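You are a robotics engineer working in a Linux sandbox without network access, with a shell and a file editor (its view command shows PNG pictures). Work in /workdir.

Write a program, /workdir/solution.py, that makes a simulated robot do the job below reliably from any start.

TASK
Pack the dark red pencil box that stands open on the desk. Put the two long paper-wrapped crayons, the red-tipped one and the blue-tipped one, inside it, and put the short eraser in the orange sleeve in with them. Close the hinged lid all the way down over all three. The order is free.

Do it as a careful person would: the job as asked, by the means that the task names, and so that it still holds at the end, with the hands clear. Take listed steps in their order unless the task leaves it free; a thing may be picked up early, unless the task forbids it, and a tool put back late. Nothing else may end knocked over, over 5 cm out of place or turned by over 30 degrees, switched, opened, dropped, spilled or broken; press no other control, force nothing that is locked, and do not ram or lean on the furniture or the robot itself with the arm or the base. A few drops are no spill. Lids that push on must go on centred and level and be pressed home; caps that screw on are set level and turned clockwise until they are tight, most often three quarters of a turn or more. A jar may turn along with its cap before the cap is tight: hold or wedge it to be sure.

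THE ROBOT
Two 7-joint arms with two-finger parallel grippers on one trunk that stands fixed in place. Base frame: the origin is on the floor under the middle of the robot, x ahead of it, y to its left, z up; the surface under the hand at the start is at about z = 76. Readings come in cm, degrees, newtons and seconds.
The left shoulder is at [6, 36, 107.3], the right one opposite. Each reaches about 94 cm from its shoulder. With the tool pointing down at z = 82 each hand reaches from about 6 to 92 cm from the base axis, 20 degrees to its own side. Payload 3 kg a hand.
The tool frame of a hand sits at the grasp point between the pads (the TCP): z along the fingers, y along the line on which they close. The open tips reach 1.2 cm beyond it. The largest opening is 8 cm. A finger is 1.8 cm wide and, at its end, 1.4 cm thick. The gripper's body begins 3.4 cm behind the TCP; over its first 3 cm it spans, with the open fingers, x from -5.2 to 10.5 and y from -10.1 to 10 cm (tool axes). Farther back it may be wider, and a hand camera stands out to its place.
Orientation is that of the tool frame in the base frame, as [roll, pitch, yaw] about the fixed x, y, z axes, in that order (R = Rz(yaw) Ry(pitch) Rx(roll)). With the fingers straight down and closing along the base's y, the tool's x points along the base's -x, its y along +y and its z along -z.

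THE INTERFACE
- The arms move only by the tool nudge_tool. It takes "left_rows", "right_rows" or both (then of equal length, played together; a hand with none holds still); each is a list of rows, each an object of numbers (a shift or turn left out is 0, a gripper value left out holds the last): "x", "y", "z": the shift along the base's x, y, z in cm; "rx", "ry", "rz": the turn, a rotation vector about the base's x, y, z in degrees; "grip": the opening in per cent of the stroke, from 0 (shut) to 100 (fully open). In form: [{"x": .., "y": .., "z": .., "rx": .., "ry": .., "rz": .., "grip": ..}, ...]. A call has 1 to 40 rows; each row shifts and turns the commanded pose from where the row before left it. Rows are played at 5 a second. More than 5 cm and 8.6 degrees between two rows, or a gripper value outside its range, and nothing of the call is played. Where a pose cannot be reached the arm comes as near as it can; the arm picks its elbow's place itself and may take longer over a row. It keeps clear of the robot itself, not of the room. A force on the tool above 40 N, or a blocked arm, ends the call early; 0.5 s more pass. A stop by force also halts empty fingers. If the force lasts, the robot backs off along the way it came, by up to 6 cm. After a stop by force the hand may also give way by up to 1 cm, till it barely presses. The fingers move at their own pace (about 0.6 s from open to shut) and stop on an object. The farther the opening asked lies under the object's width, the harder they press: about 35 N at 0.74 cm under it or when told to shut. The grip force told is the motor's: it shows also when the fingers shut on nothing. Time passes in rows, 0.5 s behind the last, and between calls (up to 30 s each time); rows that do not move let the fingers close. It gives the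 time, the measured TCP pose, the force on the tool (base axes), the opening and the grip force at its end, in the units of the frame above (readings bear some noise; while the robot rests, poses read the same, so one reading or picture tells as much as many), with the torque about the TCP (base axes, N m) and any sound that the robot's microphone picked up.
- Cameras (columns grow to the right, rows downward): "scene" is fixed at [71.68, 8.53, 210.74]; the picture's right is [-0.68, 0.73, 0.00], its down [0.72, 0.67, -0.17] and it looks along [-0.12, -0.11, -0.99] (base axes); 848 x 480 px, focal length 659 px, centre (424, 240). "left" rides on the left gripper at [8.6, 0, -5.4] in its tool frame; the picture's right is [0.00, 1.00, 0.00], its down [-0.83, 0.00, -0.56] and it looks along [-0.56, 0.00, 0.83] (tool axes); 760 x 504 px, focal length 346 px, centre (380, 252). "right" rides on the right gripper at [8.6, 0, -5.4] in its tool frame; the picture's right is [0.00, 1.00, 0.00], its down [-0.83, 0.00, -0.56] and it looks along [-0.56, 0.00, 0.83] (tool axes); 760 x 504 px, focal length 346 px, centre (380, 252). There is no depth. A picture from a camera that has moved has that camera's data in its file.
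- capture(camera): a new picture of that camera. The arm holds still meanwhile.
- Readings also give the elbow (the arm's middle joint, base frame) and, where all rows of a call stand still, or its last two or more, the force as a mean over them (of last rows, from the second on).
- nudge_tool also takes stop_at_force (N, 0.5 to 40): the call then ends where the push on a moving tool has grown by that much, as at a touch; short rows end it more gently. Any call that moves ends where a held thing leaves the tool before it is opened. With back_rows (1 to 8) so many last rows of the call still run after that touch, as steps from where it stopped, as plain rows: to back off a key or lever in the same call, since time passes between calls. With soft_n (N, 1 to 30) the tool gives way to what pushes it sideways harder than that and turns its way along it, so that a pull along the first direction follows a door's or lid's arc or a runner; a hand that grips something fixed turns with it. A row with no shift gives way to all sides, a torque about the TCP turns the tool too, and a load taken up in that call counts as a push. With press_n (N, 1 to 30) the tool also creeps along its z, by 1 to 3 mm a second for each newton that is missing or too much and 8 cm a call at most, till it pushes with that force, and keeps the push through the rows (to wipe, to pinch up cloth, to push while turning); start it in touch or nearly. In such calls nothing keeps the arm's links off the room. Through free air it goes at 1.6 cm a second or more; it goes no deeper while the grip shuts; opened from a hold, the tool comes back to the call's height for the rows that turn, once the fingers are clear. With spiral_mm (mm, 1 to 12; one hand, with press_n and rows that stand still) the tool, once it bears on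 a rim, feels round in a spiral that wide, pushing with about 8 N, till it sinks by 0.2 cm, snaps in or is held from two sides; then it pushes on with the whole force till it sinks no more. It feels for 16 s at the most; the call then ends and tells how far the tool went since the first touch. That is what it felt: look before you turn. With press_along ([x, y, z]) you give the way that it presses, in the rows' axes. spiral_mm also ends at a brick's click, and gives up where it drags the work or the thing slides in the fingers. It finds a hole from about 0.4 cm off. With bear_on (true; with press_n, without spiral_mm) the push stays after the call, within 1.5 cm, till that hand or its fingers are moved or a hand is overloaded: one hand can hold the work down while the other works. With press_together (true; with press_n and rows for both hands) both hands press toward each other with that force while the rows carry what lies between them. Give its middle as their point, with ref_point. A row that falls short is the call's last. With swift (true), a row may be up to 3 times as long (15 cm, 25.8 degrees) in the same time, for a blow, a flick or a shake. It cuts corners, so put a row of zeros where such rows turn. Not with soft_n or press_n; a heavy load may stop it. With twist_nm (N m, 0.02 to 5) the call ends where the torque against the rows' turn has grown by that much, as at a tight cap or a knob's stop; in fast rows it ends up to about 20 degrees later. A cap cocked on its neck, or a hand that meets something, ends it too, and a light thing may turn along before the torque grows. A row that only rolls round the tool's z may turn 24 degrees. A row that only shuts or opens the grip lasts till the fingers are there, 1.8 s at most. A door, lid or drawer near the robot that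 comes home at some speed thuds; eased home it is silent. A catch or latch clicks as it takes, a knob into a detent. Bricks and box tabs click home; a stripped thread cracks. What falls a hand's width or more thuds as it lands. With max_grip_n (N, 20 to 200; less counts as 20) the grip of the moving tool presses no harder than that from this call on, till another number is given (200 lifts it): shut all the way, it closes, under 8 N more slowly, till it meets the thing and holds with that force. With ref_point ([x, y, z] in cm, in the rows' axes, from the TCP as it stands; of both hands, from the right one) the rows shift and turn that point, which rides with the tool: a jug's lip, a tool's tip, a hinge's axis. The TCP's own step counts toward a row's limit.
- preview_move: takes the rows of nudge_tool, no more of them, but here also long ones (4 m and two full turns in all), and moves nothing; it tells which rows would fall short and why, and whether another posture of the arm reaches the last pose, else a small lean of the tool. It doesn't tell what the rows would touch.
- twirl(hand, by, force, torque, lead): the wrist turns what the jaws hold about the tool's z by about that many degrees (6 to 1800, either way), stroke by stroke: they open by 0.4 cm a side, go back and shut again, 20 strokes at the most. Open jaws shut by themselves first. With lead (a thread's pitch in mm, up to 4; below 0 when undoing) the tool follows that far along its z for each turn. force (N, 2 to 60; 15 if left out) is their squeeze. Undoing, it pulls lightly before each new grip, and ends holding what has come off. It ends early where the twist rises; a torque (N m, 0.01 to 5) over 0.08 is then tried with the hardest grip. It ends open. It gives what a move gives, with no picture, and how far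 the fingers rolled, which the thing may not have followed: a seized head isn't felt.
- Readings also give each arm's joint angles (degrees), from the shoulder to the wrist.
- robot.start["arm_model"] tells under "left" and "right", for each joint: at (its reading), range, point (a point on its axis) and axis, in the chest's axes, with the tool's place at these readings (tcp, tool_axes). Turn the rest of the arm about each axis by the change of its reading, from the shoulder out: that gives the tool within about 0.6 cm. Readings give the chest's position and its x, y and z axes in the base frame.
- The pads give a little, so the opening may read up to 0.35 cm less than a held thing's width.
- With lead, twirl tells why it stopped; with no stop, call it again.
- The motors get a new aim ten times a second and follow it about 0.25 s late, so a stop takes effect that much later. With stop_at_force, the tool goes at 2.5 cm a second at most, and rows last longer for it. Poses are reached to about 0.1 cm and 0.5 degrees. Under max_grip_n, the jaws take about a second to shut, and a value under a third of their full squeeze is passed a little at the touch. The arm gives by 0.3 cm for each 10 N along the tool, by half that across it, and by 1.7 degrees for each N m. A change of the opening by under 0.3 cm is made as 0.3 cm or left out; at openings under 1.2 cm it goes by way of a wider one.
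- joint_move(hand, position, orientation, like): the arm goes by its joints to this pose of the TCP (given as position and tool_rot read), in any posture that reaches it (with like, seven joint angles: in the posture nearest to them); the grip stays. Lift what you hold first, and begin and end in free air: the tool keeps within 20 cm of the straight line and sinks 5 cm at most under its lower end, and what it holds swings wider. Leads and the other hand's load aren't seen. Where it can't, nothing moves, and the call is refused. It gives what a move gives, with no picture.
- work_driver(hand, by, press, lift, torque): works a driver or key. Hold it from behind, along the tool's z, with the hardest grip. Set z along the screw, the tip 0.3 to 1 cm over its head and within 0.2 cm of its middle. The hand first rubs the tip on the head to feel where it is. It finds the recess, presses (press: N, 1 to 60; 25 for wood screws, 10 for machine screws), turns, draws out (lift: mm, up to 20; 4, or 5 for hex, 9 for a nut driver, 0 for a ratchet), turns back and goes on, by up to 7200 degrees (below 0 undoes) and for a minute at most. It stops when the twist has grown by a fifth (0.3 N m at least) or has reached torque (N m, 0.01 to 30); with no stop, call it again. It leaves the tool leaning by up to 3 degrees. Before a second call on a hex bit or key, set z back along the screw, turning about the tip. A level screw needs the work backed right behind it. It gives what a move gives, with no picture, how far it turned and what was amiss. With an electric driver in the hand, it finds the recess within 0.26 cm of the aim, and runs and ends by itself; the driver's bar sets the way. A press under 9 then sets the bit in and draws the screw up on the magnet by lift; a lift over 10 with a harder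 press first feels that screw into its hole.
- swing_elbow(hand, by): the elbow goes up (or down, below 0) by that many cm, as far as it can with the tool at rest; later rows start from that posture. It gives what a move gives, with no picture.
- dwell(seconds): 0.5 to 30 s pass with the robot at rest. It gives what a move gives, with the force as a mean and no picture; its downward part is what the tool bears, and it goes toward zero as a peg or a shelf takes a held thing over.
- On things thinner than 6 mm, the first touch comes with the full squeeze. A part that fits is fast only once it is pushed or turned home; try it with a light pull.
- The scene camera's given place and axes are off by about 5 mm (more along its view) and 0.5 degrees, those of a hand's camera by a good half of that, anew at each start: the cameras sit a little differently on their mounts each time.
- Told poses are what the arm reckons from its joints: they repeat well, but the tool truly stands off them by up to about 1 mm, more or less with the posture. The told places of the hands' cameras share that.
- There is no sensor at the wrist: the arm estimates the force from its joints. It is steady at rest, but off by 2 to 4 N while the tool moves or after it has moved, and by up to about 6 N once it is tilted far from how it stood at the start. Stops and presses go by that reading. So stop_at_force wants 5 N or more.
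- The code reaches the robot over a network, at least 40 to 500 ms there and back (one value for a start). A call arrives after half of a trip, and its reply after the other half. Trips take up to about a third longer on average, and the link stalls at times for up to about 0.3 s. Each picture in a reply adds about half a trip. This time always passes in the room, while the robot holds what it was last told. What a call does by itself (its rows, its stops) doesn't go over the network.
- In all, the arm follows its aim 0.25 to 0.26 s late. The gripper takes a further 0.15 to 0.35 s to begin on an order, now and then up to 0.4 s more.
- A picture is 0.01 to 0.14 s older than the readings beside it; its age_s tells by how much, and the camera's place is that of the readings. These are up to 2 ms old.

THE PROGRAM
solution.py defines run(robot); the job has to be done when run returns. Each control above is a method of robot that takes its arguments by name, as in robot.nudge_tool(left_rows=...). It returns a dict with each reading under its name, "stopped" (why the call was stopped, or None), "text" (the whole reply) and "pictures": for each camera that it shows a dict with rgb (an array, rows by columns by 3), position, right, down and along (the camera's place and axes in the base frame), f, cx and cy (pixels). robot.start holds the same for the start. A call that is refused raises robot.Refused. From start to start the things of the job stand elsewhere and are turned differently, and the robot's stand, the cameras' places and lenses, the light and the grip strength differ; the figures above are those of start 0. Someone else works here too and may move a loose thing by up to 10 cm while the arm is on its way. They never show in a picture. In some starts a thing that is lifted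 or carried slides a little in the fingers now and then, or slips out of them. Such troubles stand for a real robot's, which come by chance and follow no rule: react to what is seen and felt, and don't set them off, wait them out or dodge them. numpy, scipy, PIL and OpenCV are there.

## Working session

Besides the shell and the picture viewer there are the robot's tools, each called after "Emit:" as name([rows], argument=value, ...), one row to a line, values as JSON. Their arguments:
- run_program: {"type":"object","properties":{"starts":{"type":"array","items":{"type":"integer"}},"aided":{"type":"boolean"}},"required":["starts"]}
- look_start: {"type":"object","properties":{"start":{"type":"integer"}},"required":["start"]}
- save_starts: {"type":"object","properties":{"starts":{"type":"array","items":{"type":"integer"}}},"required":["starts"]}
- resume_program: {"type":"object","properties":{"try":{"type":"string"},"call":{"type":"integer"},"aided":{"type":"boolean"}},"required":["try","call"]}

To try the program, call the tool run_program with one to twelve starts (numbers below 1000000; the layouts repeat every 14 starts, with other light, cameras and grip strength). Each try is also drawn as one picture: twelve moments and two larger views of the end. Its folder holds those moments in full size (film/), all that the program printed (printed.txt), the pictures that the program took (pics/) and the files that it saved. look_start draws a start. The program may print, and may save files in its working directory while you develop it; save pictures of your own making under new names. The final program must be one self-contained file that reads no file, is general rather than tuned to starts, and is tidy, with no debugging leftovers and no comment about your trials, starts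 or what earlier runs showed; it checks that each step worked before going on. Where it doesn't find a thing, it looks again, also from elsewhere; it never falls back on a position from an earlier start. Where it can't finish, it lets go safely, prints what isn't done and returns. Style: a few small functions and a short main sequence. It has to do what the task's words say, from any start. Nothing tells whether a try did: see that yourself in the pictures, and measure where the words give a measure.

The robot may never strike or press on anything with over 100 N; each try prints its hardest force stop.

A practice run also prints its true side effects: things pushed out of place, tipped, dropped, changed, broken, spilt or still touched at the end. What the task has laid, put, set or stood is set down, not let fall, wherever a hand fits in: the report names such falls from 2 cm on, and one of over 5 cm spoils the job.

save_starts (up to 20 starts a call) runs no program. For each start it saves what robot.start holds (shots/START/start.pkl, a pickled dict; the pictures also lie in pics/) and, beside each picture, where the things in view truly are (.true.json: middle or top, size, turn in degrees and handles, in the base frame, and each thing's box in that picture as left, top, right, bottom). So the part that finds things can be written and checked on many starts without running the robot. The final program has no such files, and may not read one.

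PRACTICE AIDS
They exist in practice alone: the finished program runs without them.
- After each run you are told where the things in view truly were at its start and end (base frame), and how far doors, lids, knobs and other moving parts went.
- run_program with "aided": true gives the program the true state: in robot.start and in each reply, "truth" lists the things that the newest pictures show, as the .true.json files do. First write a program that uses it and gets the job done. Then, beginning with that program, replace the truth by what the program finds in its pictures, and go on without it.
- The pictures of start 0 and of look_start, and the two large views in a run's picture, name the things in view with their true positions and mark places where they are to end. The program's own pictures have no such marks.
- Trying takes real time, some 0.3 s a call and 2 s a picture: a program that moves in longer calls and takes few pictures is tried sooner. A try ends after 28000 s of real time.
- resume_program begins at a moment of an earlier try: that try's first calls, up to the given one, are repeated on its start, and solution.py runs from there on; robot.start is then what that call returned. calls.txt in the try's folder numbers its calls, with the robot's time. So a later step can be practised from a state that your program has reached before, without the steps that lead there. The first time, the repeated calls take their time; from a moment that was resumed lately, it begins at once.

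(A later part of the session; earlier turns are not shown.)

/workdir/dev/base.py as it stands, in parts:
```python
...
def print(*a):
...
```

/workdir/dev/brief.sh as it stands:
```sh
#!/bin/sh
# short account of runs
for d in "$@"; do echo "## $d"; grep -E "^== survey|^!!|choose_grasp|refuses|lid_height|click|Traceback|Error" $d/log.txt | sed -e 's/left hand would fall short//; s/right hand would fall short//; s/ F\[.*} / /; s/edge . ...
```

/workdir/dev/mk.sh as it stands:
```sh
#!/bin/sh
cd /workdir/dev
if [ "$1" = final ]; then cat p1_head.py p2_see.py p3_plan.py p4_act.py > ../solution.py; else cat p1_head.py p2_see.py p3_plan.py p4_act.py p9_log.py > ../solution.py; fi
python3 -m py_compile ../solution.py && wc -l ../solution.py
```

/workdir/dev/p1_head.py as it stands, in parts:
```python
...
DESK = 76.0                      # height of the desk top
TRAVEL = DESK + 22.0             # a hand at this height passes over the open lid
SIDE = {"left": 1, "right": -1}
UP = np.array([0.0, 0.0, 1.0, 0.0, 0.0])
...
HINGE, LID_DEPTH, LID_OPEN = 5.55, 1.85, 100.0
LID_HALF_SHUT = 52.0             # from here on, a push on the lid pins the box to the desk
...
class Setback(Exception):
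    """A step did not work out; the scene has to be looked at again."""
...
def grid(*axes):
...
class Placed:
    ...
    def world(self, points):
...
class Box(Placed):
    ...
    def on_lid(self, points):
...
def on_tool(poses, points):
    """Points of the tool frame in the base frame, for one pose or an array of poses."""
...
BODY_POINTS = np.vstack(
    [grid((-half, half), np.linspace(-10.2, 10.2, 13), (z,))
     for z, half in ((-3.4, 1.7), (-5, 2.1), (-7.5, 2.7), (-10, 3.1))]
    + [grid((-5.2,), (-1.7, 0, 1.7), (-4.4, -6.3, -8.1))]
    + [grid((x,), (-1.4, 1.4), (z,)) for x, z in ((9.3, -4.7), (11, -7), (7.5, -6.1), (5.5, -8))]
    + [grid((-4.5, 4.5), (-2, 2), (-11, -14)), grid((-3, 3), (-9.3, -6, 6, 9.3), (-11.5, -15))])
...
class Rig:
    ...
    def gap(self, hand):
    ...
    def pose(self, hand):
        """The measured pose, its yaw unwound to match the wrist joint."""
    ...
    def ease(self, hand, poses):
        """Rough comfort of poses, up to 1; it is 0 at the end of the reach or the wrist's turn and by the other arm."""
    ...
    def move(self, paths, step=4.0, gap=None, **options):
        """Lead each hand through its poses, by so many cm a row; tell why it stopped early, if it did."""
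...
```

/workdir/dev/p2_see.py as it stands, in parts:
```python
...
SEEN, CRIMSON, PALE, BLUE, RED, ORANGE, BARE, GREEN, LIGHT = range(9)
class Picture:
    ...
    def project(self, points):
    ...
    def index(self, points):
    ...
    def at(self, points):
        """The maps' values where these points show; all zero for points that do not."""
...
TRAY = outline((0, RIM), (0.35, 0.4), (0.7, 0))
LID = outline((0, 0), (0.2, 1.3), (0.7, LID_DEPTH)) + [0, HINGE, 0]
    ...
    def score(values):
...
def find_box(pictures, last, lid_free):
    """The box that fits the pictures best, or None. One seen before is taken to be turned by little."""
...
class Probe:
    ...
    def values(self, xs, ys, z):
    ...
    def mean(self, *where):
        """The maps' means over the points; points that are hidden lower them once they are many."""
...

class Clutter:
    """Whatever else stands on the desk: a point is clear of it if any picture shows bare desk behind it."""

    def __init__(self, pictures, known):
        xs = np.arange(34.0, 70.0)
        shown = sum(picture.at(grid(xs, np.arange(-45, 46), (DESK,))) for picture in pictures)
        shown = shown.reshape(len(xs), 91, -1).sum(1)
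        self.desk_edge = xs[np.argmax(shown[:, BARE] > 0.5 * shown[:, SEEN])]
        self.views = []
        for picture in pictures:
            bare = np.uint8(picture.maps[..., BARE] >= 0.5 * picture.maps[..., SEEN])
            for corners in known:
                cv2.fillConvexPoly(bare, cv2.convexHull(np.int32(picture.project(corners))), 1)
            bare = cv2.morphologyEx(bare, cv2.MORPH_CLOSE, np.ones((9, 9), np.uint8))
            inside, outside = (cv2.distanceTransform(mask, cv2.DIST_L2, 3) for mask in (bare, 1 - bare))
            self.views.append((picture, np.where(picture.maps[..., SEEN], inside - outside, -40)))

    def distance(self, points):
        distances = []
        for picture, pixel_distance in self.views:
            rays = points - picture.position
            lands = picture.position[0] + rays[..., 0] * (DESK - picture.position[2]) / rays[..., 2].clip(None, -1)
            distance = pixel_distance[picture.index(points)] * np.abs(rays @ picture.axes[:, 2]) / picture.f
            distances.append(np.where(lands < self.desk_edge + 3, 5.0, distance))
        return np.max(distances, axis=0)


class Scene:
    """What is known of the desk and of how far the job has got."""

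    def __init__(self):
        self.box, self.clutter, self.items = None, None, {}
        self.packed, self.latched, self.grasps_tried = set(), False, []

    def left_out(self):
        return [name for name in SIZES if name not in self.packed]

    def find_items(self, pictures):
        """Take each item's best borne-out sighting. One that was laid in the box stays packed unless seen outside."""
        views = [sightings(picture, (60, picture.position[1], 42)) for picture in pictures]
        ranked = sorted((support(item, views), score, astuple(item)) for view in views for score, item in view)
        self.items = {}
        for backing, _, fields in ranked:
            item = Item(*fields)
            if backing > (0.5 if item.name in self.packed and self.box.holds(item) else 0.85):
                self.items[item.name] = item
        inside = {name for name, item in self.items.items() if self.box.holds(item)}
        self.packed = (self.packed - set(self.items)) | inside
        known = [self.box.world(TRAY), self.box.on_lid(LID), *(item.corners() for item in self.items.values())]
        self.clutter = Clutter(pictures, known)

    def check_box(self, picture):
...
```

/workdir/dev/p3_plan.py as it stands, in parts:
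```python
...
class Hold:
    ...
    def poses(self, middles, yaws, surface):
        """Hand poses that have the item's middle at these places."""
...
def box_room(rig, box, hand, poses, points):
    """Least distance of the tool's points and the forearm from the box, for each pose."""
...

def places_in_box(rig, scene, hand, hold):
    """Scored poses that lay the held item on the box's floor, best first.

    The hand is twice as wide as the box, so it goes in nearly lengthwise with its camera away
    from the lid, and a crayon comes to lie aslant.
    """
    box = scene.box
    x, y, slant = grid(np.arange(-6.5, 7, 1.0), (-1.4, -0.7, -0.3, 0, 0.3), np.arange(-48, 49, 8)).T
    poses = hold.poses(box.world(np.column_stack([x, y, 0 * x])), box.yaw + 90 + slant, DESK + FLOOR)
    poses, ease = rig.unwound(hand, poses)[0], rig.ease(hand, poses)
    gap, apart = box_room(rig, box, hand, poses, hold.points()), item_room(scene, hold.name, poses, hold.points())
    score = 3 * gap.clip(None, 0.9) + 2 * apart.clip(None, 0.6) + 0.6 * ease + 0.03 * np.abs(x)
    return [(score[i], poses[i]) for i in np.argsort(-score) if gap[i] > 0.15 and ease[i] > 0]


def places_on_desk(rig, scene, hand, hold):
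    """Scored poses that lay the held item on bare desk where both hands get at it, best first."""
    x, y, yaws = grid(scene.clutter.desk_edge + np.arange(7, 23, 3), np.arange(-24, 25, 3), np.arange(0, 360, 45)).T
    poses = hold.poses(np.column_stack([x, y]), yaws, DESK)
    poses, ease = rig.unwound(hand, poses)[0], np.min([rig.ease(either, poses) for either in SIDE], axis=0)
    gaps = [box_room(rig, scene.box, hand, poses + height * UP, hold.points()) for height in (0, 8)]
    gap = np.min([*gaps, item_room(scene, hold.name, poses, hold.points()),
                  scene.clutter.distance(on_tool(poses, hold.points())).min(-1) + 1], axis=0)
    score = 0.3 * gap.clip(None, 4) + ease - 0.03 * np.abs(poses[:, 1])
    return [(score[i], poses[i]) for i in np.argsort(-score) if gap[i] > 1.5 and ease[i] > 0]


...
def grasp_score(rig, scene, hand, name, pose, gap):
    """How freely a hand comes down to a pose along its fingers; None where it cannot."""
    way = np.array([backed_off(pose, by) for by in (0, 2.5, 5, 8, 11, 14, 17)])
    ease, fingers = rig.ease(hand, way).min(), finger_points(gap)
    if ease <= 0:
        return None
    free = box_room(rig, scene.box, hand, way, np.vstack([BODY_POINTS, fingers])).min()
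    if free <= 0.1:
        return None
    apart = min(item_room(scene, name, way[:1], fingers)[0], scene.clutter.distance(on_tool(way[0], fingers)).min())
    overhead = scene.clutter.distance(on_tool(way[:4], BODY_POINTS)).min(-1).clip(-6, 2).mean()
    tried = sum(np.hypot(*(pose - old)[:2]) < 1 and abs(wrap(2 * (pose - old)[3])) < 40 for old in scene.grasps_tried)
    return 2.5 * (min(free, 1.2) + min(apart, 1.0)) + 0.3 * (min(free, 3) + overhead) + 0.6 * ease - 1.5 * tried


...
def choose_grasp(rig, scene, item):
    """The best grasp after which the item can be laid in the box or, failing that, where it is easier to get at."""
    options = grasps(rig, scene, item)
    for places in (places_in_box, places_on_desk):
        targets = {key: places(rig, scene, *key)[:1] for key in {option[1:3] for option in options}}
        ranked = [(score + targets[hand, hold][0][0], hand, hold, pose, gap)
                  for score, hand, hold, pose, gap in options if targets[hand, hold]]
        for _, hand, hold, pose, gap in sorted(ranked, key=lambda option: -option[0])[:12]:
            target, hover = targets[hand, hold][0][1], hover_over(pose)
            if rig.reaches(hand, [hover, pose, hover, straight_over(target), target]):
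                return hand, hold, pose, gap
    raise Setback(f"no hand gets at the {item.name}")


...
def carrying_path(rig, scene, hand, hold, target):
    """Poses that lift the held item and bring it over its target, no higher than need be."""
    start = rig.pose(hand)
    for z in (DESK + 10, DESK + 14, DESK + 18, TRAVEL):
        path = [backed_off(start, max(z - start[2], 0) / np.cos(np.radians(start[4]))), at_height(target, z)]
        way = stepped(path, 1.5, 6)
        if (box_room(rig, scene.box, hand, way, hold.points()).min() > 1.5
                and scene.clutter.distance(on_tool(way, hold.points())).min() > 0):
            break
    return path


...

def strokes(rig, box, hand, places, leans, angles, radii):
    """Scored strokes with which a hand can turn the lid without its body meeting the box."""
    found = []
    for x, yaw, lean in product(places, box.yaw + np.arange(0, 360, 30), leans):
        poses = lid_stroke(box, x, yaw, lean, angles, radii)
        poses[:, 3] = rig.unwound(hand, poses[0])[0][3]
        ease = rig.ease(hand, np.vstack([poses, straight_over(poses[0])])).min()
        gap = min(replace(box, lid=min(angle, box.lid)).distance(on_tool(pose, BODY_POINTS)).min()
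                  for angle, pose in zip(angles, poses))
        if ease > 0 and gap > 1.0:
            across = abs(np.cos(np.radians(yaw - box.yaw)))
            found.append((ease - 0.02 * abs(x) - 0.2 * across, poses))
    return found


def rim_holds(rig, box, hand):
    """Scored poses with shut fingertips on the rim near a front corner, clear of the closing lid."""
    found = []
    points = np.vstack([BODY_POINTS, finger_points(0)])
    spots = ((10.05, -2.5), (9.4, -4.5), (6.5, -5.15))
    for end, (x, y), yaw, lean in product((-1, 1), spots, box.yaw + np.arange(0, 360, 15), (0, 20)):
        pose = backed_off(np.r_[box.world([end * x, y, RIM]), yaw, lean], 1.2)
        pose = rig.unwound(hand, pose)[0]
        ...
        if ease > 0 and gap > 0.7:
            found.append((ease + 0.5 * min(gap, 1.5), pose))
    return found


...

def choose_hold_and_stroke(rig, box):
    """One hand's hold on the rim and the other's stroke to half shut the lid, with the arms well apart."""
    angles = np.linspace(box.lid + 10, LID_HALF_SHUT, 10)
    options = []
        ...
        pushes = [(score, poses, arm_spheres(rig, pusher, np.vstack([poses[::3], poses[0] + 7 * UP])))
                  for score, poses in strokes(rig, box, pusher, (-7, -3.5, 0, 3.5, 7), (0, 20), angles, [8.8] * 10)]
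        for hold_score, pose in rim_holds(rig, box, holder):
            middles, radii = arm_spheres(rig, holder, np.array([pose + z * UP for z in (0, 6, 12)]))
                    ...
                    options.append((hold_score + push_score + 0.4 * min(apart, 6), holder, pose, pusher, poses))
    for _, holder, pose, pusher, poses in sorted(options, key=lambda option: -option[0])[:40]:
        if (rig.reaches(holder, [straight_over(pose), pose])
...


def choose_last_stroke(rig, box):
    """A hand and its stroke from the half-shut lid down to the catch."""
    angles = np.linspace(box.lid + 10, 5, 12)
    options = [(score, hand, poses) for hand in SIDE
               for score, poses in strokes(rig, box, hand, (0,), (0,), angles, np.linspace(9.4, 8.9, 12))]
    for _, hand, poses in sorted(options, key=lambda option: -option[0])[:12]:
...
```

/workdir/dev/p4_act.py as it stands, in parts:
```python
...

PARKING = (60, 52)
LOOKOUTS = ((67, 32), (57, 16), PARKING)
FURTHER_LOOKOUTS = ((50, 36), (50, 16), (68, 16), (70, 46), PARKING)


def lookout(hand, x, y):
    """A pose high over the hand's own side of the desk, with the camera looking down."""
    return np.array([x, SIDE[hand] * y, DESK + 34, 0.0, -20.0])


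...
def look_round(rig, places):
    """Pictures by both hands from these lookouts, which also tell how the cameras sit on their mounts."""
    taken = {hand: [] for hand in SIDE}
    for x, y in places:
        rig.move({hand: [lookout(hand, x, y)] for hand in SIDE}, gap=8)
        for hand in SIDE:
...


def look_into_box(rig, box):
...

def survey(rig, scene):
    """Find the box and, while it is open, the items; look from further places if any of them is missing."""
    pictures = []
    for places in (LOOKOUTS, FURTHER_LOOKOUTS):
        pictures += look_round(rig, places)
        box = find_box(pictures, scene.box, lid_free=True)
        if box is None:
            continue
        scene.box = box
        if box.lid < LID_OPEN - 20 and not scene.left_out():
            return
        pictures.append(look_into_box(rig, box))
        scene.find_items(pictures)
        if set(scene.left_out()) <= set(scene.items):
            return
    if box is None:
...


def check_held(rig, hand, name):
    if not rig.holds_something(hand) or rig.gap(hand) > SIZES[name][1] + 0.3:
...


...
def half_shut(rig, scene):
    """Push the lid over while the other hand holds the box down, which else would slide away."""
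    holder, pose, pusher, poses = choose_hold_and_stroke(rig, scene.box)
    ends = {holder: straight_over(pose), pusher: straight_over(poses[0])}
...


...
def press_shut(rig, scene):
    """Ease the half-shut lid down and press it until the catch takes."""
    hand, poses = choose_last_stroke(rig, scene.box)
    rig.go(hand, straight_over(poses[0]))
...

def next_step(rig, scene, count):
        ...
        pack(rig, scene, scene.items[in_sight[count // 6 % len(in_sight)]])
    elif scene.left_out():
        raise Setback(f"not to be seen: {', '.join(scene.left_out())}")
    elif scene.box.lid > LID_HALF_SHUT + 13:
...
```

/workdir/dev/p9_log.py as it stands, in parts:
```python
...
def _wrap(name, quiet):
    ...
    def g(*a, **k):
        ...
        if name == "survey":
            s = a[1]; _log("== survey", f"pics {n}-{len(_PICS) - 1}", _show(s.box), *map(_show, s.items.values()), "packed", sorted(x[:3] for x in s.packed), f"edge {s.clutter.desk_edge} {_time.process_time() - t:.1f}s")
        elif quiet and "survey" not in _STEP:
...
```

Emit:
run_program(starts=[2,4,6,12], aided=true)

```text
start 2: the program ran to its end; ended at 350 s after 167 calls; force stops 0; side effects: none; picture: runs/011_start2/film.png
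truly, at the start (base frame, cm): crayon middle [59.8, 8.4, 76.4], turned 110.0 degrees; pencil box middle [69.6, -8.8, 77.7], turned 83.0 degrees; crayon middle [51.8, 33.8, 76.4], turned -108.0 degrees; eraser middle [57.8, -13.1, 76.6], turned 157.0 degrees; pencil box lid middle [61.9, -7.9, 84.7], turned to 100.0 degrees (shut 0.0, open 100.0); hole press lever middle [81.6, -36.0, 89.5], turned to -0.0 degrees (shut 0.0, open 30.0)
truly, at the end (base frame, cm): pencil box middle [69.7, -8.8, 77.7], turned 84.0 degrees; pencil box lid middle [69.7, -8.7, 80.6], turned to -0.0 degrees (shut 0.0, open 100.0); embosser crank middle [79.3, -64.0, 87.2], turned to 0.0 degrees (shut 0.0, open 720.0); hole press lever middle [81.6, -36.0, 89.5], turned to -0.0 degrees (shut 0.0, open 30.0); rubber stamp middle [80.0, 49.0, 77.4], turned -90.0 degrees; wooden plaque middle [81.5, 61.0, 76.6], turned -87.0 degrees; hole press pin middle [86.5, -36.0, 83.0], slid to -0.0 (shut 0.0, open 2.2); embosser roller middle [87.5, -64.0, 82.0], turned to -0.0 degrees (shut 0.0, open 360.0); embosser bed middle [87.5, -57.8, 79.8], slid to 0.0 (shut 0.0, open 12.0); rubber stamp middle [85.5, 49.0, 77.4], turned -85.0 degrees; ink pad middle [84.0, 38.0, 76.8], turned -90.0 degrees; embossing press middle [87.5, -64.0, 81.1], turned -90.0 degrees; hole press middle [85.2, -36.0, 81.0], turned -90.0 degrees
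truly, parts that move: pencil box lid turns from 0 (shut) to 100 (open) degrees: 100 at the start, -0 to 100 on the way, -0 at the end; hole press lever turns from 0 (shut) to 30 (open) degrees: -0 at the start, -0 to -0 on the way, -0 at the end; hole press pin slides from 0 (shut) to 22 (open) mm: -0 at the start, -0 to -0 on the way, -0 at the end; embosser crank turns from 0 (shut) to 720 (open) degrees: 0 at the start, 0 to 0 on the way, 0 at the end; embosser roller turns from 0 (shut) to 360 (open) degrees: -0 at the start, -0 to -0 on the way, -0 at the end; embosser bed slides from 0 (shut) to 120 (open) mm: 0 at the start, 0 to 0 on the way, 0 at the end; middle desk drawer slides from 0 (shut) to 320 (open) mm: 0 at the start, 0 to 0 on the way, 0 at the end; left desk drawer slides from 0 (shut) to 320 (open) mm: 0 at the start, 0 to 0 on the way, 0 at the end
Done: both crayons and the eraser are in the box, and its lid is shut.

start 4: the program ran to its end; ended at 386 s after 192 calls; force stops 0; side effects: none; picture: runs/011_start4/film.png
truly, at the start (base frame, cm): crayon middle [49.8, 33.3, 76.4], turned -73.0 degrees; pencil box middle [60.4, 0.4, 77.7], turned -105.0 degrees; crayon middle [49.9, 5.6, 76.4], turned -87.0 degrees; eraser middle [62.6, -36.9, 76.6], turned -138.0 degrees; pencil box lid middle [67.9, -1.6, 84.7], turned to 100.0 degrees (shut 0.0, open 100.0); hole press lever middle [76.6, -41.0, 89.5], turned to -0.0 degrees (shut 0.0, open 30.0); chipboard scrap middle [74.0, -20.1, 76.1], turned -65.0 degrees; chipboard scrap middle [73.2, -33.0, 76.1], turned -20.0 degrees; self-adhesive rose middle [82.0, -28.0, 76.6], turned -16.0 degrees; hole press pin middle [81.5, -41.0, 83.0], slid to -0.0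 (shut 0.0, open 2.2); self-adhesive rose middle [84.0, -23.5, 76.6], turned -53.0 degrees; waxed backing card middle [83.0, -25.8, 76.0], turned -98.0 degrees
truly, at the end (base frame, cm): pencil box middle [60.5, 0.4, 77.7], turned -105.0 degrees; pencil box lid middle [60.4, 0.4, 80.6], turned to -0.0 degrees (shut 0.0, open 100.0); hole press lever middle [76.6, -41.0, 89.5], turned to -0.0 degrees (shut 0.0, open 30.0); embosser crank middle [74.3, -69.0, 87.2], turned to 0.0 degrees (shut 0.0, open 720.0); hole press pin middle [81.5, -41.0, 83.0], slid to -0.0 (shut 0.0, open 2.2); rubber stamp middle [75.0, 44.0, 77.4], turned -90.0 degrees; wooden plaque middle [76.5, 56.0, 76.6], turned -87.0 degrees; embosser bed middle [82.5, -62.8, 79.8], slid to 0.0 (shut 0.0, open 12.0); rubber stamp middle [80.5, 44.0, 77.4], turned -85.0 degrees; hole press middle [80.2, -41.0, 81.0], turned -90.0 degrees; embosser roller middle [82.5, -69.0, 82.0], turned to -0.0 degrees (shut 0.0, open 360.0); sanding block middle [76.0, 70.0, 77.5], turned 0.0 degrees; chipboard scrap middle [73.2, -33.0, 76.1], turned -20.0 degrees; ink pad middle [79.0, 33.0, 76.8], turned -90.0 degrees; embossing press middle [82.5, -69.0, 81.1], turned -90.0 degrees; paint dauber middle [88.5, 56.0, 80.1], turned -90.0 degrees
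truly, parts that move: pencil box lid turns from 0 (shut) to 100 (open) degrees: 100 at the start, -0 to 100 on the way, -0 at the end; hole press lever turns from 0 (shut) to 30 (open) degrees: -0 at the start, -0 to -0 on the way, -0 at the end; hole press pin slides from 0 (shut) to 22 (open) mm: -0 at the start, -0 to -0 on the way, -0 at the end; embosser crank turns from 0 (shut) to 720 (open) degrees: 0 at the start, 0 to 0 on the way, 0 at the end; embosser bed slides from 0 (shut) to 120 (open) mm: 0 at the start, 0 to 0 on the way, 0 at the end; embosser roller turns from 0 (shut) to 360 (open) degrees: -0 at the start, -0 to -0 on the way, -0 at the end; middle desk drawer slides from 0 (shut) to 320 (open) mm: 0 at the start, 0 to 0 on the way, 0 at the end; right desk drawer slides from 0 (shut) to 320 (open) mm: 0 at the start, 0 to 0 on the way, 0 at the end
Setback: the eraser is not between the fingers
Done: both crayons and the eraser are in the box, and its lid is shut.

start 6: the program ran to its end; ended at 436 s after 188 calls; force stops 0; side effects: none; picture: runs/011_start6/film.png
truly, at the start (base frame, cm): crayon middle [67.6, 34.2, 76.4], turned 89.0 degrees; pencil box middle [60.5, 1.0, 77.7], turned -150.0 degrees; crayon middle [51.9, 24.7, 76.4], turned 39.0 degrees; eraser middle [45.5, -16.5, 76.6], turned -102.0 degrees; pencil box lid middle [64.4, -5.8, 84.7], turned to 100.0 degrees (shut 0.0, open 100.0); chipboard scrap middle [74.0, -25.1, 76.1], turned -65.0 degrees; pink craft mat middle [85.8, -5.0, 76.1], turned -103.0 degrees; hole press lever middle [76.6, -46.0, 89.5], turned to -0.0 degrees (shut 0.0, open 30.0); self-adhesive rose middle [84.0, -28.5, 76.6], turned -53.0 degrees; sequin pot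 lid middle [89.3, -9.8, 77.8], turned -90.0 degrees; waxed backing card middle [83.0, -30.7, 76.0], turned -98.0 degrees; chipboard scrap middle [73.2, -37.9, 76.1], turned -20.0 degrees; self-adhesive rose middle [82.0, -33.0, 76.6], turned -16.0 degrees; sequin pot middle [89.3, -9.8, 76.9], turned -90.0 degrees; rubber stamp middle [75.0, 39.0, 77.4], turned -90.0 degrees; middle desk drawer middle [63.1, -5.0, 65.3], slid to 0.0 (shut 0.0, open 32.0)
truly, at the end (base frame, cm): pencil box middle [60.6, 1.0, 77.7], turned -150.0 degrees; pencil box lid middle [60.5, 1.0, 80.6], turned to -0.0 degrees (shut 0.0, open 100.0); hole press lever middle [76.6, -46.0, 89.5], turned to -0.0 degrees (shut 0.0, open 30.0); embosser crank middle [74.3, -74.0, 87.2], turned to 0.0 degrees (shut 0.0, open 720.0); hole press pin middle [81.5, -46.0, 83.0], slid to -0.0 (shut 0.0, open 2.2); wooden plaque middle [76.5, 51.0, 76.6], turned -87.0 degrees; rubber stamp middle [75.0, 39.0, 77.4], turned -90.0 degrees; sanding block middle [76.0, 65.0, 77.5], turned 0.0 degrees; hole press middle [80.3, -46.0, 81.0], turned -90.0 degrees; chipboard scrap middle [73.2, -37.9, 76.1], turned -20.0 degrees; rubber stamp middle [80.5, 39.0, 77.4], turned -85.0 degrees; embosser bed middle [82.5, -67.8, 79.8], slid to 0.0 (shut 0.0, open 12.0); paint dauber middle [88.5, 51.0, 80.1], turned -90.0 degrees; sponge middle [77.0, 76.0, 77.6]; self-adhesive rose middle [82.0, -33.0, 76.6], turned -16.0 degrees; embossing press middle [82.5, -74.0, 81.1], turned -90.0 degrees
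truly, parts that move: pencil box lid turns from 0 (shut) to 100 (open) degrees: 100 at the start, -0 to 100 on the way, -0 at the end; hole press lever turns from 0 (shut) to 30 (open) degrees: -0 at the start, -0 to -0 on the way, -0 at the end; middle desk drawer slides from 0 (shut) to 320 (open) mm: 0 at the start, 0 to 0 on the way, 0 at the end; hole press pin slides from 0 (shut) to 22 (open) mm: -0 at the start, -0 to -0 on the way, -0 at the end; embosser bed slides from 0 (shut) to 120 (open) mm: 0 at the start, 0 to 0 on the way, 0 at the end; embosser crank turns from 0 (shut) to 720 (open) degrees: 0 at the start, 0 to 0 on the way, 0 at the end; embosser roller turns from 0 (shut) to 360 (open) degrees: -0 at the start, -0 to -0 on the way, -0 at the end; left desk drawer slides from 0 (shut) to 320 (open) mm: 0 at the start, 0 to 0 on the way, 0 at the end
Setback: the eraser is no longer where it was
Done: both crayons and the eraser are in the box, and its lid is shut.

start 12: the program ran to its end; ended at 491 s after 241 calls; force stops 0; side effects: none; picture: runs/011_start12/film.png
truly, at the start (base frame, cm): crayon middle [47.2, 26.8, 76.4], turned -106.0 degrees; pencil box middle [62.4, -19.2, 77.7], turned -88.0 degrees; crayon middle [61.9, 15.2, 76.4], turned -151.0 degrees; eraser middle [65.5, -42.9, 76.6], turned -101.0 degrees; pencil box lid middle [70.2, -19.0, 84.7], turned to 100.0 degrees (shut 0.0, open 100.0); hole press lever middle [76.6, -41.0, 89.5], turned to -0.0 degrees (shut 0.0, open 30.0); chipboard scrap middle [80.1, 23.9, 76.1], turned -105.0 degrees; chipboard scrap middle [73.2, -33.0, 76.1], turned -20.0 degrees; pink craft mat middle [85.8, 0.0, 76.1], turned -103.0 degrees; ink pad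 middle [79.0, 33.0, 76.8], turned -90.0 degrees; hole press pin middle [81.5, -41.0, 83.0], slid to -0.0 (shut 0.0, open 2.2)
truly, at the end (base frame, cm): pencil box middle [62.5, -19.2, 77.7], turned -88.0 degrees; pencil box lid middle [62.5, -19.2, 80.6], turned to -0.0 degrees (shut 0.0, open 100.0); hole press lever middle [76.4, -40.1, 89.5], turned to -0.0 degrees (shut 0.0, open 30.0); hole press pin middle [81.3, -40.6, 83.0], slid to 0.0 (shut 0.0, open 2.2); rubber stamp middle [75.0, 44.0, 77.4], turned -90.0 degrees; wooden plaque middle [76.5, 56.0, 76.6], turned -87.0 degrees; embosser bed middle [82.5, -62.8, 79.8], slid to 0.0 (shut 0.0, open 12.0); rubber stamp middle [80.5, 44.0, 77.4], turned -85.0 degrees; hole press middle [80.0, -40.5, 81.0], turned -96.0 degrees; embosser roller middle [82.5, -69.0, 82.0], turned to -0.0 degrees (shut 0.0, open 360.0); sanding block middle [76.0, 70.0, 77.5], turned 0.0 degrees; chipboard scrap middle [73.2, -33.0, 76.1], turned -20.0 degrees; ink pad middle [79.0, 33.0, 76.8], turned -90.0 degrees; embossing press middle [82.5, -69.0, 81.1], turned -90.0 degrees; paint dauber middle [88.5, 56.0, 80.1], turned -90.0 degrees
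truly, parts that move: pencil box lid turns from 0 (shut) to 100 (open) degrees: 100 at the start, -0 to 100 on the way, -0 at the end; hole press lever turns from 0 (shut) to 30 (open) degrees: -0 at the start, -0 to 29.7 on the way, -0 at the end; hole press pin slides from 0 (shut) to 22 (open) mm: -0 at the start, -0 to 10.1 on the way, 0 at the end; embosser bed slides from 0 (shut) to 120 (open) mm: 0 at the start, 0 to 0 on the way, 0 at the end; embosser roller turns from 0 (shut) to 360 (open) degrees: -0 at the start, -0 to -0 on the way, -0 at the end; middle desk drawer slides from 0 (shut) to 320 (open) mm: 0 at the start, 0 to 0 on the way, 0 at the end; right desk drawer slides from 0 (shut) to 320 (open) mm: 0 at the start, 0 to 0 on the way, 0 at the end; roller yoke slides from 0 (shut) to 3 (open) mm: -0 at the start, -0 to -0 on the way, -0 at the end
Setback: the red crayon is no longer where it was
Setback: the right hand did not get where it was sent (stopped in row 3 (right hand): the held thing left the tool; the commanded pose is now the measured one)
Setback: the right hand did not get where it was sent (stopped in row 5 (right hand): the held thing left the tool; the commanded pose is now the measured one)
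Done: both crayons and the eraser are in the box, and its lid is shut.
```

```bash
cd /workdir; dev/brief.sh runs/011_start12; n=$(grep -n "== pick era" runs/011_start12/log.txt | head -1 | cut -d: -f1); sed -n "$n,+24p" runs/011_start12/log.txt | cut -c1-150 | grep -v -E "picture|refind"; python3 - <<'E'
import pickle
P=pickle.load(open('/workdir/runs/011_start12/shots.pkl','rb'))
last=None
for i,p in enumerate(P):
    for t in p['truth']:
        if t['name']=='hole press lever':
            v=(t['centre'],t['now'],t['handles'])
            if v!=last: print(i,p['step'],p['time'],v); last=v
E
```

```text
## runs/011_start12
== survey pics 0-6 box(62.5,-19.3,-88,lid 98) era(65.5,-43.0,-101) red(47.2,26.6,-106) blu(61.8,15.1,-151) packed [] 
   choose_grasp left hold(12,1.4) [47.5, 28.0, 77.5, -106.3, 12.0] 2.60 2.5s
!! pick Setback('the red crayon is no longer where it was')
== survey pics 9-15 box(62.5,-19.3,-88,lid 98) era(65.5,-42.9,-100) blu(61.8,15.1,-151) red(49.2,21.3,-107) packed [] 
   choose_grasp left hold(12,1.4) [49.6, 22.7, 77.5, -107.3, 12.0] 2.60 2.0s
== survey pics 21-27 box(62.6,-19.3,-88,lid 98) era(65.5,-42.9,-101) red(61.3,-13.9,141) blu(61.7,15.2,-151) packed ['red'] 
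   choose_grasp right hold(22,0.7) [61.1, 14.8, 77.6, 29.2, 22.0] 2.60 2.2s
== survey pics 33-39 box(62.4,-19.4,-88,lid 98) era(65.5,-43.0,-101) red(61.2,-14.0,141) blu(62.9,-23.8,-138) packed ['blu', 'red'] 
   choose_grasp right hold(0,0.5) [65.4, -43.4, 77.3, 78.6, 0.0] 4.00 1.3s
!! carry Setback('the right hand did not get where it was sent (stopped in row 3 (right hand): the held thing left the tool; the commanded pose is now
== survey pics 43-49 box(62.5,-19.3,-89,lid 98) era(65.2,-42.0,-96) red(61.3,-14.0,141) blu(63.0,-23.8,-138) packed ['blu', 'red'] 
   choose_grasp right hold(0,0.0) [65.2, -42.0, 77.3, 84.2, 0.0] 4.00 1.6s
!! carry Setback('the right hand did not get where it was sent (stopped in row 5 (right hand): the held thing left the tool; the commanded pose is now
== survey pics 53-59 box(62.5,-19.4,-88,lid 98) era(64.1,-36.4,-137) red(61.3,-13.9,141) blu(63.0,-23.8,-137) packed ['blu', 'red'] 
   choose_grasp right hold(22,0.9) [63.4, -37.0, 77.6, 43.3, 22.0] 4.00 1.5s
== survey pics 65-71 box(62.5,-19.3,-88,lid 98) red(62.4,-14.7,-40) blu(63.0,-23.7,-138) era(62.0,-18.9,-178) packed ['blu', 'era', 'red'] 
== survey pics 73-78 box(62.5,-19.3,-88,lid 54) red(62.4,-14.7,-40) blu(63.0,-23.7,-138) era(62.0,-18.9,-178) packed ['blu', 'era', 'red'] 
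   lid_height 0.22 0.0s
471.4 r [58.58, -19.48, 82.27, 1.8, -0.0]  click
   lid_height -0.16 0.0s
== survey pics 80-85 box(62.6,-19.4,-88,lid 0) red(62.4,-14.7,-40) blu(63.0,-23.7,-138) era(62.0,-18.9,-178) packed ['blu', 'era', 'red'] 
== pick era(65.5,-43.0,-101)
   choose_grasp right hold(0,0.5) [65.4, -43.4, 77.3, 78.6, 0.0] 4.00 1.3s
223.0 r [65.42, -43.5, 98.01, 78.9, 0.3] F[-0.4, 0.8, 0.1] g3.98   
227.3 r [65.4, -43.52, 89.41, 78.4, -0.3] F[0.5, 0.2, 2.4] g3.98 {'stop_at_force': 8}  
231.8 r [65.42, -43.46, 81.3, 78.1, 0.7] F[-1.4, -2.0, 2.5] g3.98 {'stop_at_force': 8}  
234.0 r [65.41, -43.46, 78.86, 78.4, 0.3] F[-2.7, -3.5, 2.5] g3.98 {'stop_at_force': 8}  
238.1 r [65.39, -43.4, 77.25, 78.8, 0.3] F[-2.3, -1.4, 1.7] g3.98 {'stop_at_force': 6} STOP stopped in row 15 (right hand): the force on the tool chan
239.0 r [65.31, -43.4, 77.38, 78.6, -0.1] F[-3.1, -2.1, 1.5] g3.98   
241.5 r [65.36, -43.4, 77.46, 78.7, -0.1] F[-2.9, -3.5, 5.7] g2.14 {'max_grip_n': 25}  
== carry right hold(0,0.5)
   choose_place [61.3, -18.9, 77.6, 1.8, 0.0] 0.1s
243.8 r [65.38, -43.23, 97.89, 78.99, -1.0] F[1.0, 0.2, -0.3] g2.14   
244.8 r [64.7, -38.95, 97.95, 65.51, -0.8] F[1.2, -0.1, -0.4] g1.53  STOP stopped in row 3 (right hand): the held thing left the tool; the comma thud
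!! carry Setback('the right hand did not get where it was sent (stopped in row 3 (right hand): the held thing left the tool; the commanded pose is now
247.5 r [59.95, -51.96, 109.87, -0.1, -20.1] F[1.2, 0.3, 1.6] g7.99   
== survey pics 43-49 box(62.5,-19.3,-89,lid 98) era(65.2,-42.0,-96) red(61.3,-14.0,141) blu(63.0,-23.8,-138) packed ['blu', 'red'] edge 44.0 6.4s
== pick era(65.2,-42.0,-96)
   choose_grasp right hold(0,0.0) [65.2, -42.0, 77.3, 84.2, 0.0] 4.00 1.6s
274.4 r [65.38, -41.97, 98.07, 84.5, -0.1] F[0.2, -0.6, 0.8] g4.03   
0 survey 2.6 ([76.6, -41.0, 89.5], -0.0, [[73.9, -41.0, 91.8]])
41 pick 231.8 ([76.4, -41.0, 89.0], 3.2, [[73.6, -41.0, 91.1]])
42 pick 234.0 ([75.9, -40.7, 87.7], 11.1, [[72.8, -40.6, 89.4]])
43 survey 249.3 ([76.5, -40.5, 89.5], -0.0, [[73.8, -40.4, 91.8]])
51 pick 283.8 ([75.7, -40.3, 87.2], 14.1, [[72.5, -40.0, 88.7]])
52 pick 286.3 ([75.6, -40.1, 85.5], 23.6, [[72.1, -39.8, 86.5]])
53 survey 302.7 ([76.4, -40.1, 89.5], -0.0, [[73.7, -39.8, 91.8]])
```

```bash
cd /workdir; python3 - <<'E'
import cv2,numpy as np,pickle
P=pickle.load(open('/workdir/runs/011_start12/shots.pkl','rb'))
a=cv2.imread('shots/12/pics/000_scene.png'); a=cv2.resize(a,(760,430)); a=cv2.copyMakeBorder(a,0,74,0,0,0)
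cv2.imwrite('pics/sheet.png',np.vstack([np.hstack([a,P[41]['rgb'][...,::-1]]),np.hstack([P[1]['rgb'][...,::-1],P[5]['rgb'][...,::-1]])]))
T={}
import glob
for f in glob.glob('runs/01[01]_*/shots.pkl'):
    for p in pickle.load(open(f,'rb'))[:7]:
        for t in p['truth']:
            if 'foot_top_z' in t and t['foot_top_z'][1]>82: T[t['name']]=(t['centre'],t['size'],t['foot_top_z'])
print(T)
st=pickle.load(open('shots/12/start.pkl','rb')); print(st['arm_model']['right']['range'],st['arm_model']['left']['range'])
E
```

```text
{'hole press': ([75.2, -36.0, 81.0], [7.2, 14.5, 10.0], [76.0, 86.0]), 'decorated letter frame': ([97.2, -0.3, 83.0], [13.8, 12.4, 13.4], [76.3, 89.7]), 'paint dauber': ([83.5, 61.0, 80.1], [3.2, 3.2, 8.2], [76.0, 84.2]), 'embossing press': ([77.5, -64.0, 81.1], [28.0, 11.0, 10.2], [76.0, 86.2])}
[[-164.0, 164.0], [-99.0, 99.0], [-164.0, 164.0], [6.0, 174.0], [-164.0, 164.0], [-33.0, 179.0], [-209.0, 119.0]] [[-164.0, 164.0], [-99.0, 99.0], [-164.0, 164.0], [6.0, 174.0], [-164.0, 164.0], [-33.0, 179.0], [-209.0, 119.0]]
```

View /workdir/pics/sheet.png

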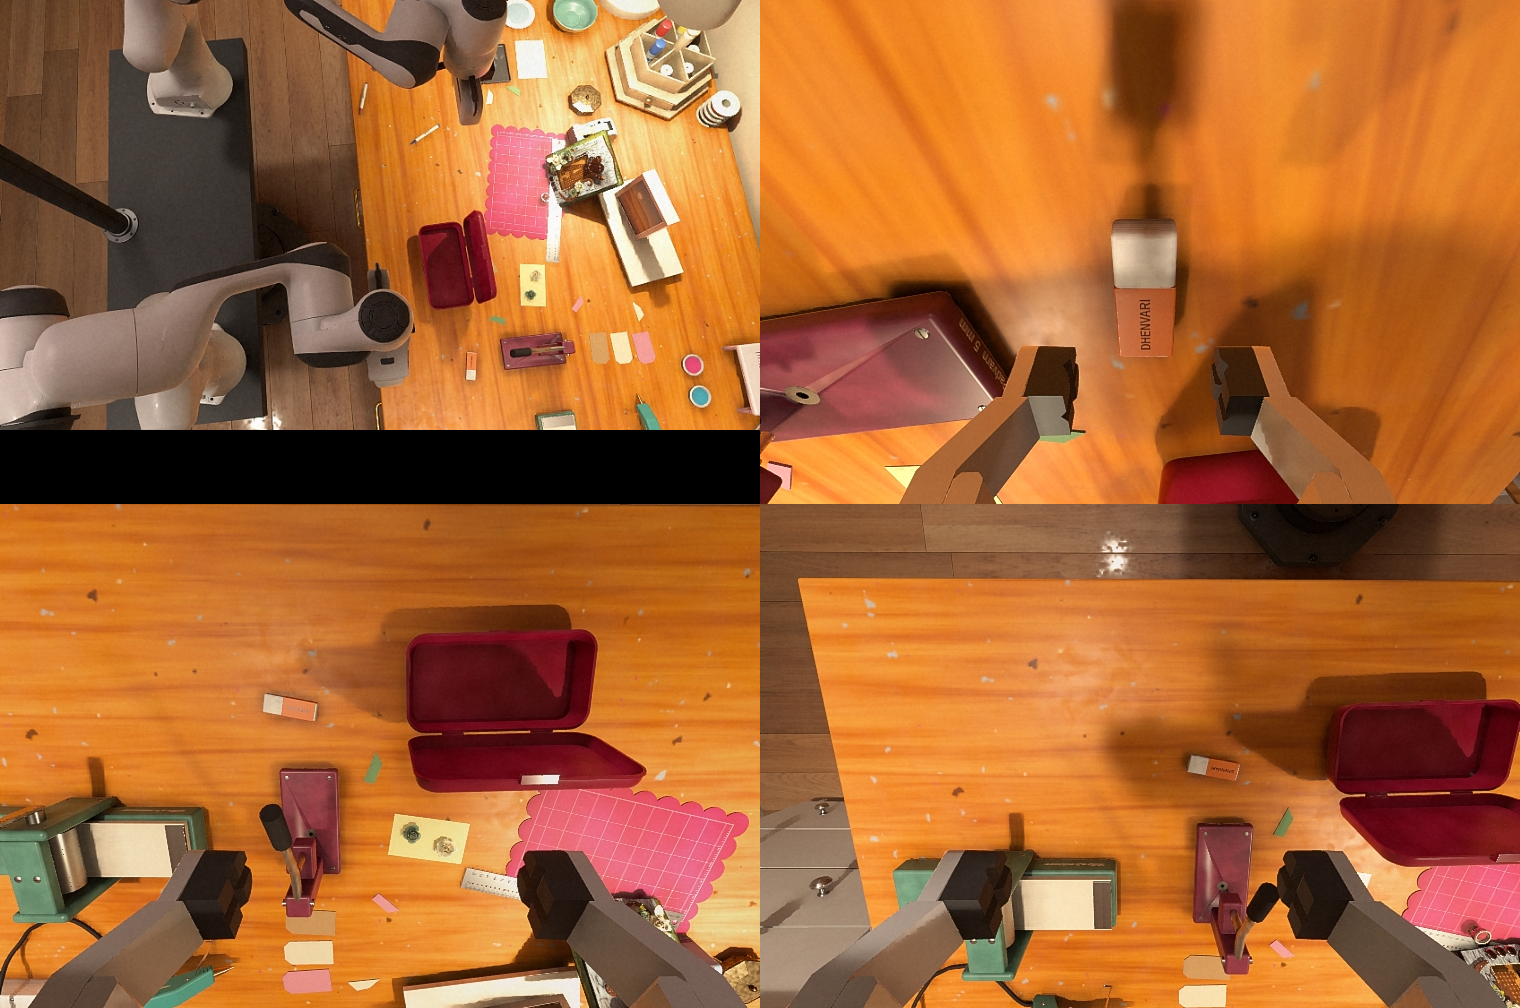

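```bash
cd /workdir; python3 - <<'E'
s=open('dev/p2_see.py').read()
a=s.index('class Clutter:'); b=s.index('class Scene:')
s=s[:a]+'''def desk_edge(pictures):
    """Where the desk begins, ahead of the robot."""
    xs, ys = np.arange(34.0, 70.0), np.arange(-45.0, 46.0)
    shown = sum(picture.at(grid(xs, ys, (DESK,))) for picture in pictures).reshape(len(xs), len(ys), -1).sum(1)
    return xs[np.argmax(shown[:, BARE] > 0.5 * shown[:, SEEN])]


def sight_clearance(picture, points, known, edge):
    """By how much the lines of sight through these points miss all but the desk, the floor and the known shapes."""
    bare = np.uint8(picture.maps[..., BARE] >= 0.5 * picture.maps[..., SEEN])
    for corners in known:
        cv2.fillConvexPoly(bare, cv2.convexHull(np.int32(picture.project(corners))), 1)
    bare = cv2.morphologyEx(bare, cv2.MORPH_CLOSE, np.ones((7, 7), np.uint8))
    inside, outside = (cv2.distanceTransform(mask, cv2.DIST_L2, 3) for mask in (bare, 1 - bare))
    pixels = np.where(picture.maps[..., SEEN], inside - outside, -60)[picture.index(points)]
    rays = points - picture.position
    lands = picture.position[0] + rays[:, 0] * (DESK - picture.position[2]) / rays[:, 2]
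    return np.where(lands < edge + 3, 5.0, pixels * np.abs(rays @ picture.axes[:, 2]) / picture.f)


class Clutter:
    """Whatever else stands on the desk: a point is clear of it if any picture shows bare desk behind it."""
    ORIGIN, SHAPE = (34, -72, DESK), (62, 145, 23)

    def __init__(self, pictures, known):
        self.edge = desk_edge(pictures)
        points = grid(*map(np.arange, self.SHAPE)) + self.ORIGIN
        clear = np.max([sight_clearance(picture, points, known, self.edge) for picture in pictures], axis=0)
        self.field = np.maximum(clear, points[:, 2] - (TRAVEL - 3)).reshape(self.SHAPE)

    def room(self, poses, points):
        """Least distance of the tool's points from the clutter, for each pose."""
        cells = np.moveaxis(on_tool(poses, points) - self.ORIGIN, -1, 0)
        return ndimage.map_coordinates(self.field, cells, order=1, mode="nearest").min(-1)


'''+s[b:]
s=s.replace('''        known = [self.box.world(TRAY), self.box.on_lid(LID), *(item.corners() for item in self.items.values())]
        self.clutter = Clutter(pictures, known)
''','''
    def map_clutter(self, pictures):
        known = [self.box.world(TRAY), self.box.on_lid(LID), *(item.corners() for item in self.items.values())]
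        self.clutter = Clutter(pictures, known)
''')
s=s.replace('''    def find_items(self''','''    def missing(self):
        return [name for name in self.left_out() if name not in self.items]

    def find_items(self''')
open('dev/p2_see.py','w').write(s)

s=open('dev/p1_head.py').read()
s=s.replace("[grid((-half, half), np.linspace(-10.2, 10.2, 13), (z,))","[grid((-half, 0, half), np.linspace(-10.2, 10.2, 13), (z,))")
open('dev/p1_head.py','w').write(s)

s=open('dev/p3_plan.py').read()
s=s.replace('''    score = 3 * gap.clip(None, 0.9) + 2 * apart.clip(None, 0.6) + 0.6 * ease + 0.03 * np.abs(x)
    return [(score[i], poses[i]) for i in np.argsort(-score) if gap[i] > 0.15 and ease[i] > 0]
''','''    score = 3 * gap.clip(None, 0.9) + 2 * apart.clip(None, 0.6) + 0.6 * ease + 0.03 * np.abs(x)
    return best_first([(score[i] + headroom(scene, poses[i] + np.outer((0, 5), UP)), poses[i])
                       for i in np.flatnonzero((gap > 0.15) & (ease > 0))])
''')
s=s.replace('''def places_in_box(''','''def headroom(scene, poses):
    """A score, 0 at best, for how well the hand's body keeps off the clutter; a lever gives way unfelt."""
    return 2.5 * (scene.clutter.room(poses, BODY_POINTS).min().clip(-3, 1.5) - 1.5)


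def best_first(options):
    return sorted(options, key=lambda option: -option[0])


def places_in_box(''')
s=s.replace("scene.clutter.desk_edge","scene.clutter.edge")
s=s.replace("scene.clutter.distance(on_tool(poses, hold.points())).min(-1) + 1]","scene.clutter.room(poses, hold.points()) + 1]")
s=s.replace('''    return [(score[i], poses[i]) for i in np.argsort(-score) if gap[i] > 1.5 and ease[i] > 0]''','''    return best_first([(score[i], poses[i]) for i in np.flatnonzero((gap > 1.5) & (ease > 0))])''')
s=s.replace('''scene.clutter.distance(on_tool(way[0], fingers)).min())
    overhead = scene.clutter.distance(on_tool(way[:4], BODY_POINTS)).min(-1).clip(-6, 2).mean()
''','''scene.clutter.room(way[:2], fingers).min())
''')
s=s.replace('''    return 2.5 * (min(free, 1.2) + min(apart, 1.0)) + 0.3 * (min(free, 3) + overhead) + 0.6 * ease - 1.5 * tried''',
'''    return (2.5 * (min(free, 1.2) + min(apart, 1.0)) + 0.3 * min(free, 3) + headroom(scene, way)
            + 0.6 * ease - 1.5 * tried)''')
s=s.replace("sorted(ranked, key=lambda option: -option[0])","best_first(ranked)").replace("sorted(options, key=lambda option: -option[0])","best_first(options)")
s=s.replace('''        if (box_room(rig, scene.box, hand, way, hold.points()).min() > 1.5
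                and scene.clutter.distance(on_tool(way, hold.points())).min() > 0):
''','''        if np.min([box_room(rig, scene.box, hand, way, hold.points()), scene.clutter.room(way, hold.points())]) > 1.5:
''')
s=s.replace("def strokes(rig, box, hand,","def strokes(rig, scene, hand,").replace('''    """Scored strokes with which a hand can turn the lid without its body meeting the box."""
    found = []''','''    """Scored strokes with which a hand can turn the lid without its body meeting the box."""
    box, found = scene.box, []''')
s=s.replace("found.append((ease - 0.02 * abs(x) - 0.2 * across, poses))","found.append((ease - 0.02 * abs(x) - 0.2 * across + headroom(scene, poses), poses))")
s=s.replace("def rim_holds(rig, box, hand):","def rim_holds(rig, scene, hand):").replace('''clear of the closing lid."""
    found = []''','''clear of the closing lid."""
    box, found = scene.box, []''')
s=s.replace("found.append((ease + 0.5 * min(gap, 1.5), pose))","found.append((ease + 0.5 * min(gap, 1.5) + headroom(scene, pose + np.outer((0, 5), UP)), pose))")
s=s.replace("def choose_hold_and_stroke(rig, box):","def choose_hold_and_stroke(rig, scene):").replace("np.linspace(box.lid + 10, LID_HALF_SHUT, 10)","np.linspace(scene.box.lid + 10, LID_HALF_SHUT, 10)")
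s=s.replace("strokes(rig, box, pusher","strokes(rig, scene, pusher").replace("rim_holds(rig, box, holder)","rim_holds(rig, scene, holder)")
s=s.replace("def choose_last_stroke(rig, box):","def choose_last_stroke(rig, scene):").replace("np.linspace(box.lid + 10, 5, 12)","np.linspace(scene.box.lid + 10, 5, 12)").replace("strokes(rig, box, hand, (0,)","strokes(rig, scene, hand, (0,)")
open('dev/p3_plan.py','w').write(s)

s=open('dev/p4_act.py').read()
s=s.replace('''PARKING = (60, 52)
LOOKOUTS = ((67, 32), (57, 16), PARKING)
FURTHER_LOOKOUTS = ((50, 36), (50, 16), (68, 16), (70, 46), PARKING)


def lookout(hand, x, y):''','''PARKING = (60, 52, 0)
LOOKOUTS = ((67, 32, 0), (57, 16, 0), PARKING)
FURTHER_LOOKOUTS = ((74, 50, -180), (74, 34, -180), (72, 17, -180), (50, 34, 0))


def lookout(hand, x, y, yaw):''')
s=s.replace("np.array([x, SIDE[hand] * y, DESK + 34, 0.0, -20.0])","np.array([x, SIDE[hand] * y, DESK + 34, SIDE[hand] * yaw, -20.0])")
s=s.replace('''    for x, y in places:
        rig.move({hand: [lookout(hand, x, y)]''','''    for place in places:
        rig.move({hand: [lookout(hand, *place)]''')
a=s.index('def survey('); b=s.index('def check_held')
s=s[:a]+'''def survey(rig, scene):
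    """Find the box and, while it is open, the items; from further places at first and while any is missing."""
    thorough = bool(scene.missing())
    pictures = look_round(rig, FURTHER_LOOKOUTS + LOOKOUTS if thorough else LOOKOUTS)
    box = find_box(pictures, scene.box, lid_free=True)
    if box is None:
        raise Setback("the box is not to be seen")
    scene.box = box
    if scene.left_out() or box.lid > LID_OPEN - 20:
        scene.find_items(pictures + [look_into_box(rig, box)])
    if thorough:
        scene.map_clutter(pictures)


'''+s[b:]
s=s.replace("choose_hold_and_stroke(rig, scene.box)","choose_hold_and_stroke(rig, scene)").replace("choose_last_stroke(rig, scene.box)","choose_last_stroke(rig, scene)")
s=s.replace('''    elif scene.left_out():
        raise Setback(f"not to be seen: {', '.join(scene.left_out())}")''','''    elif scene.missing():
        raise Setback(f"not to be seen: {', '.join(scene.missing())}")''')
open('dev/p4_act.py','w').write(s)
s=open('dev/p9_log.py').read().replace("s.clutter.desk_edge","s.clutter.edge")
open('dev/p9_log.py','w').write(s)
E
dev/mk.sh
```

```text
1089 ../solution.py
```

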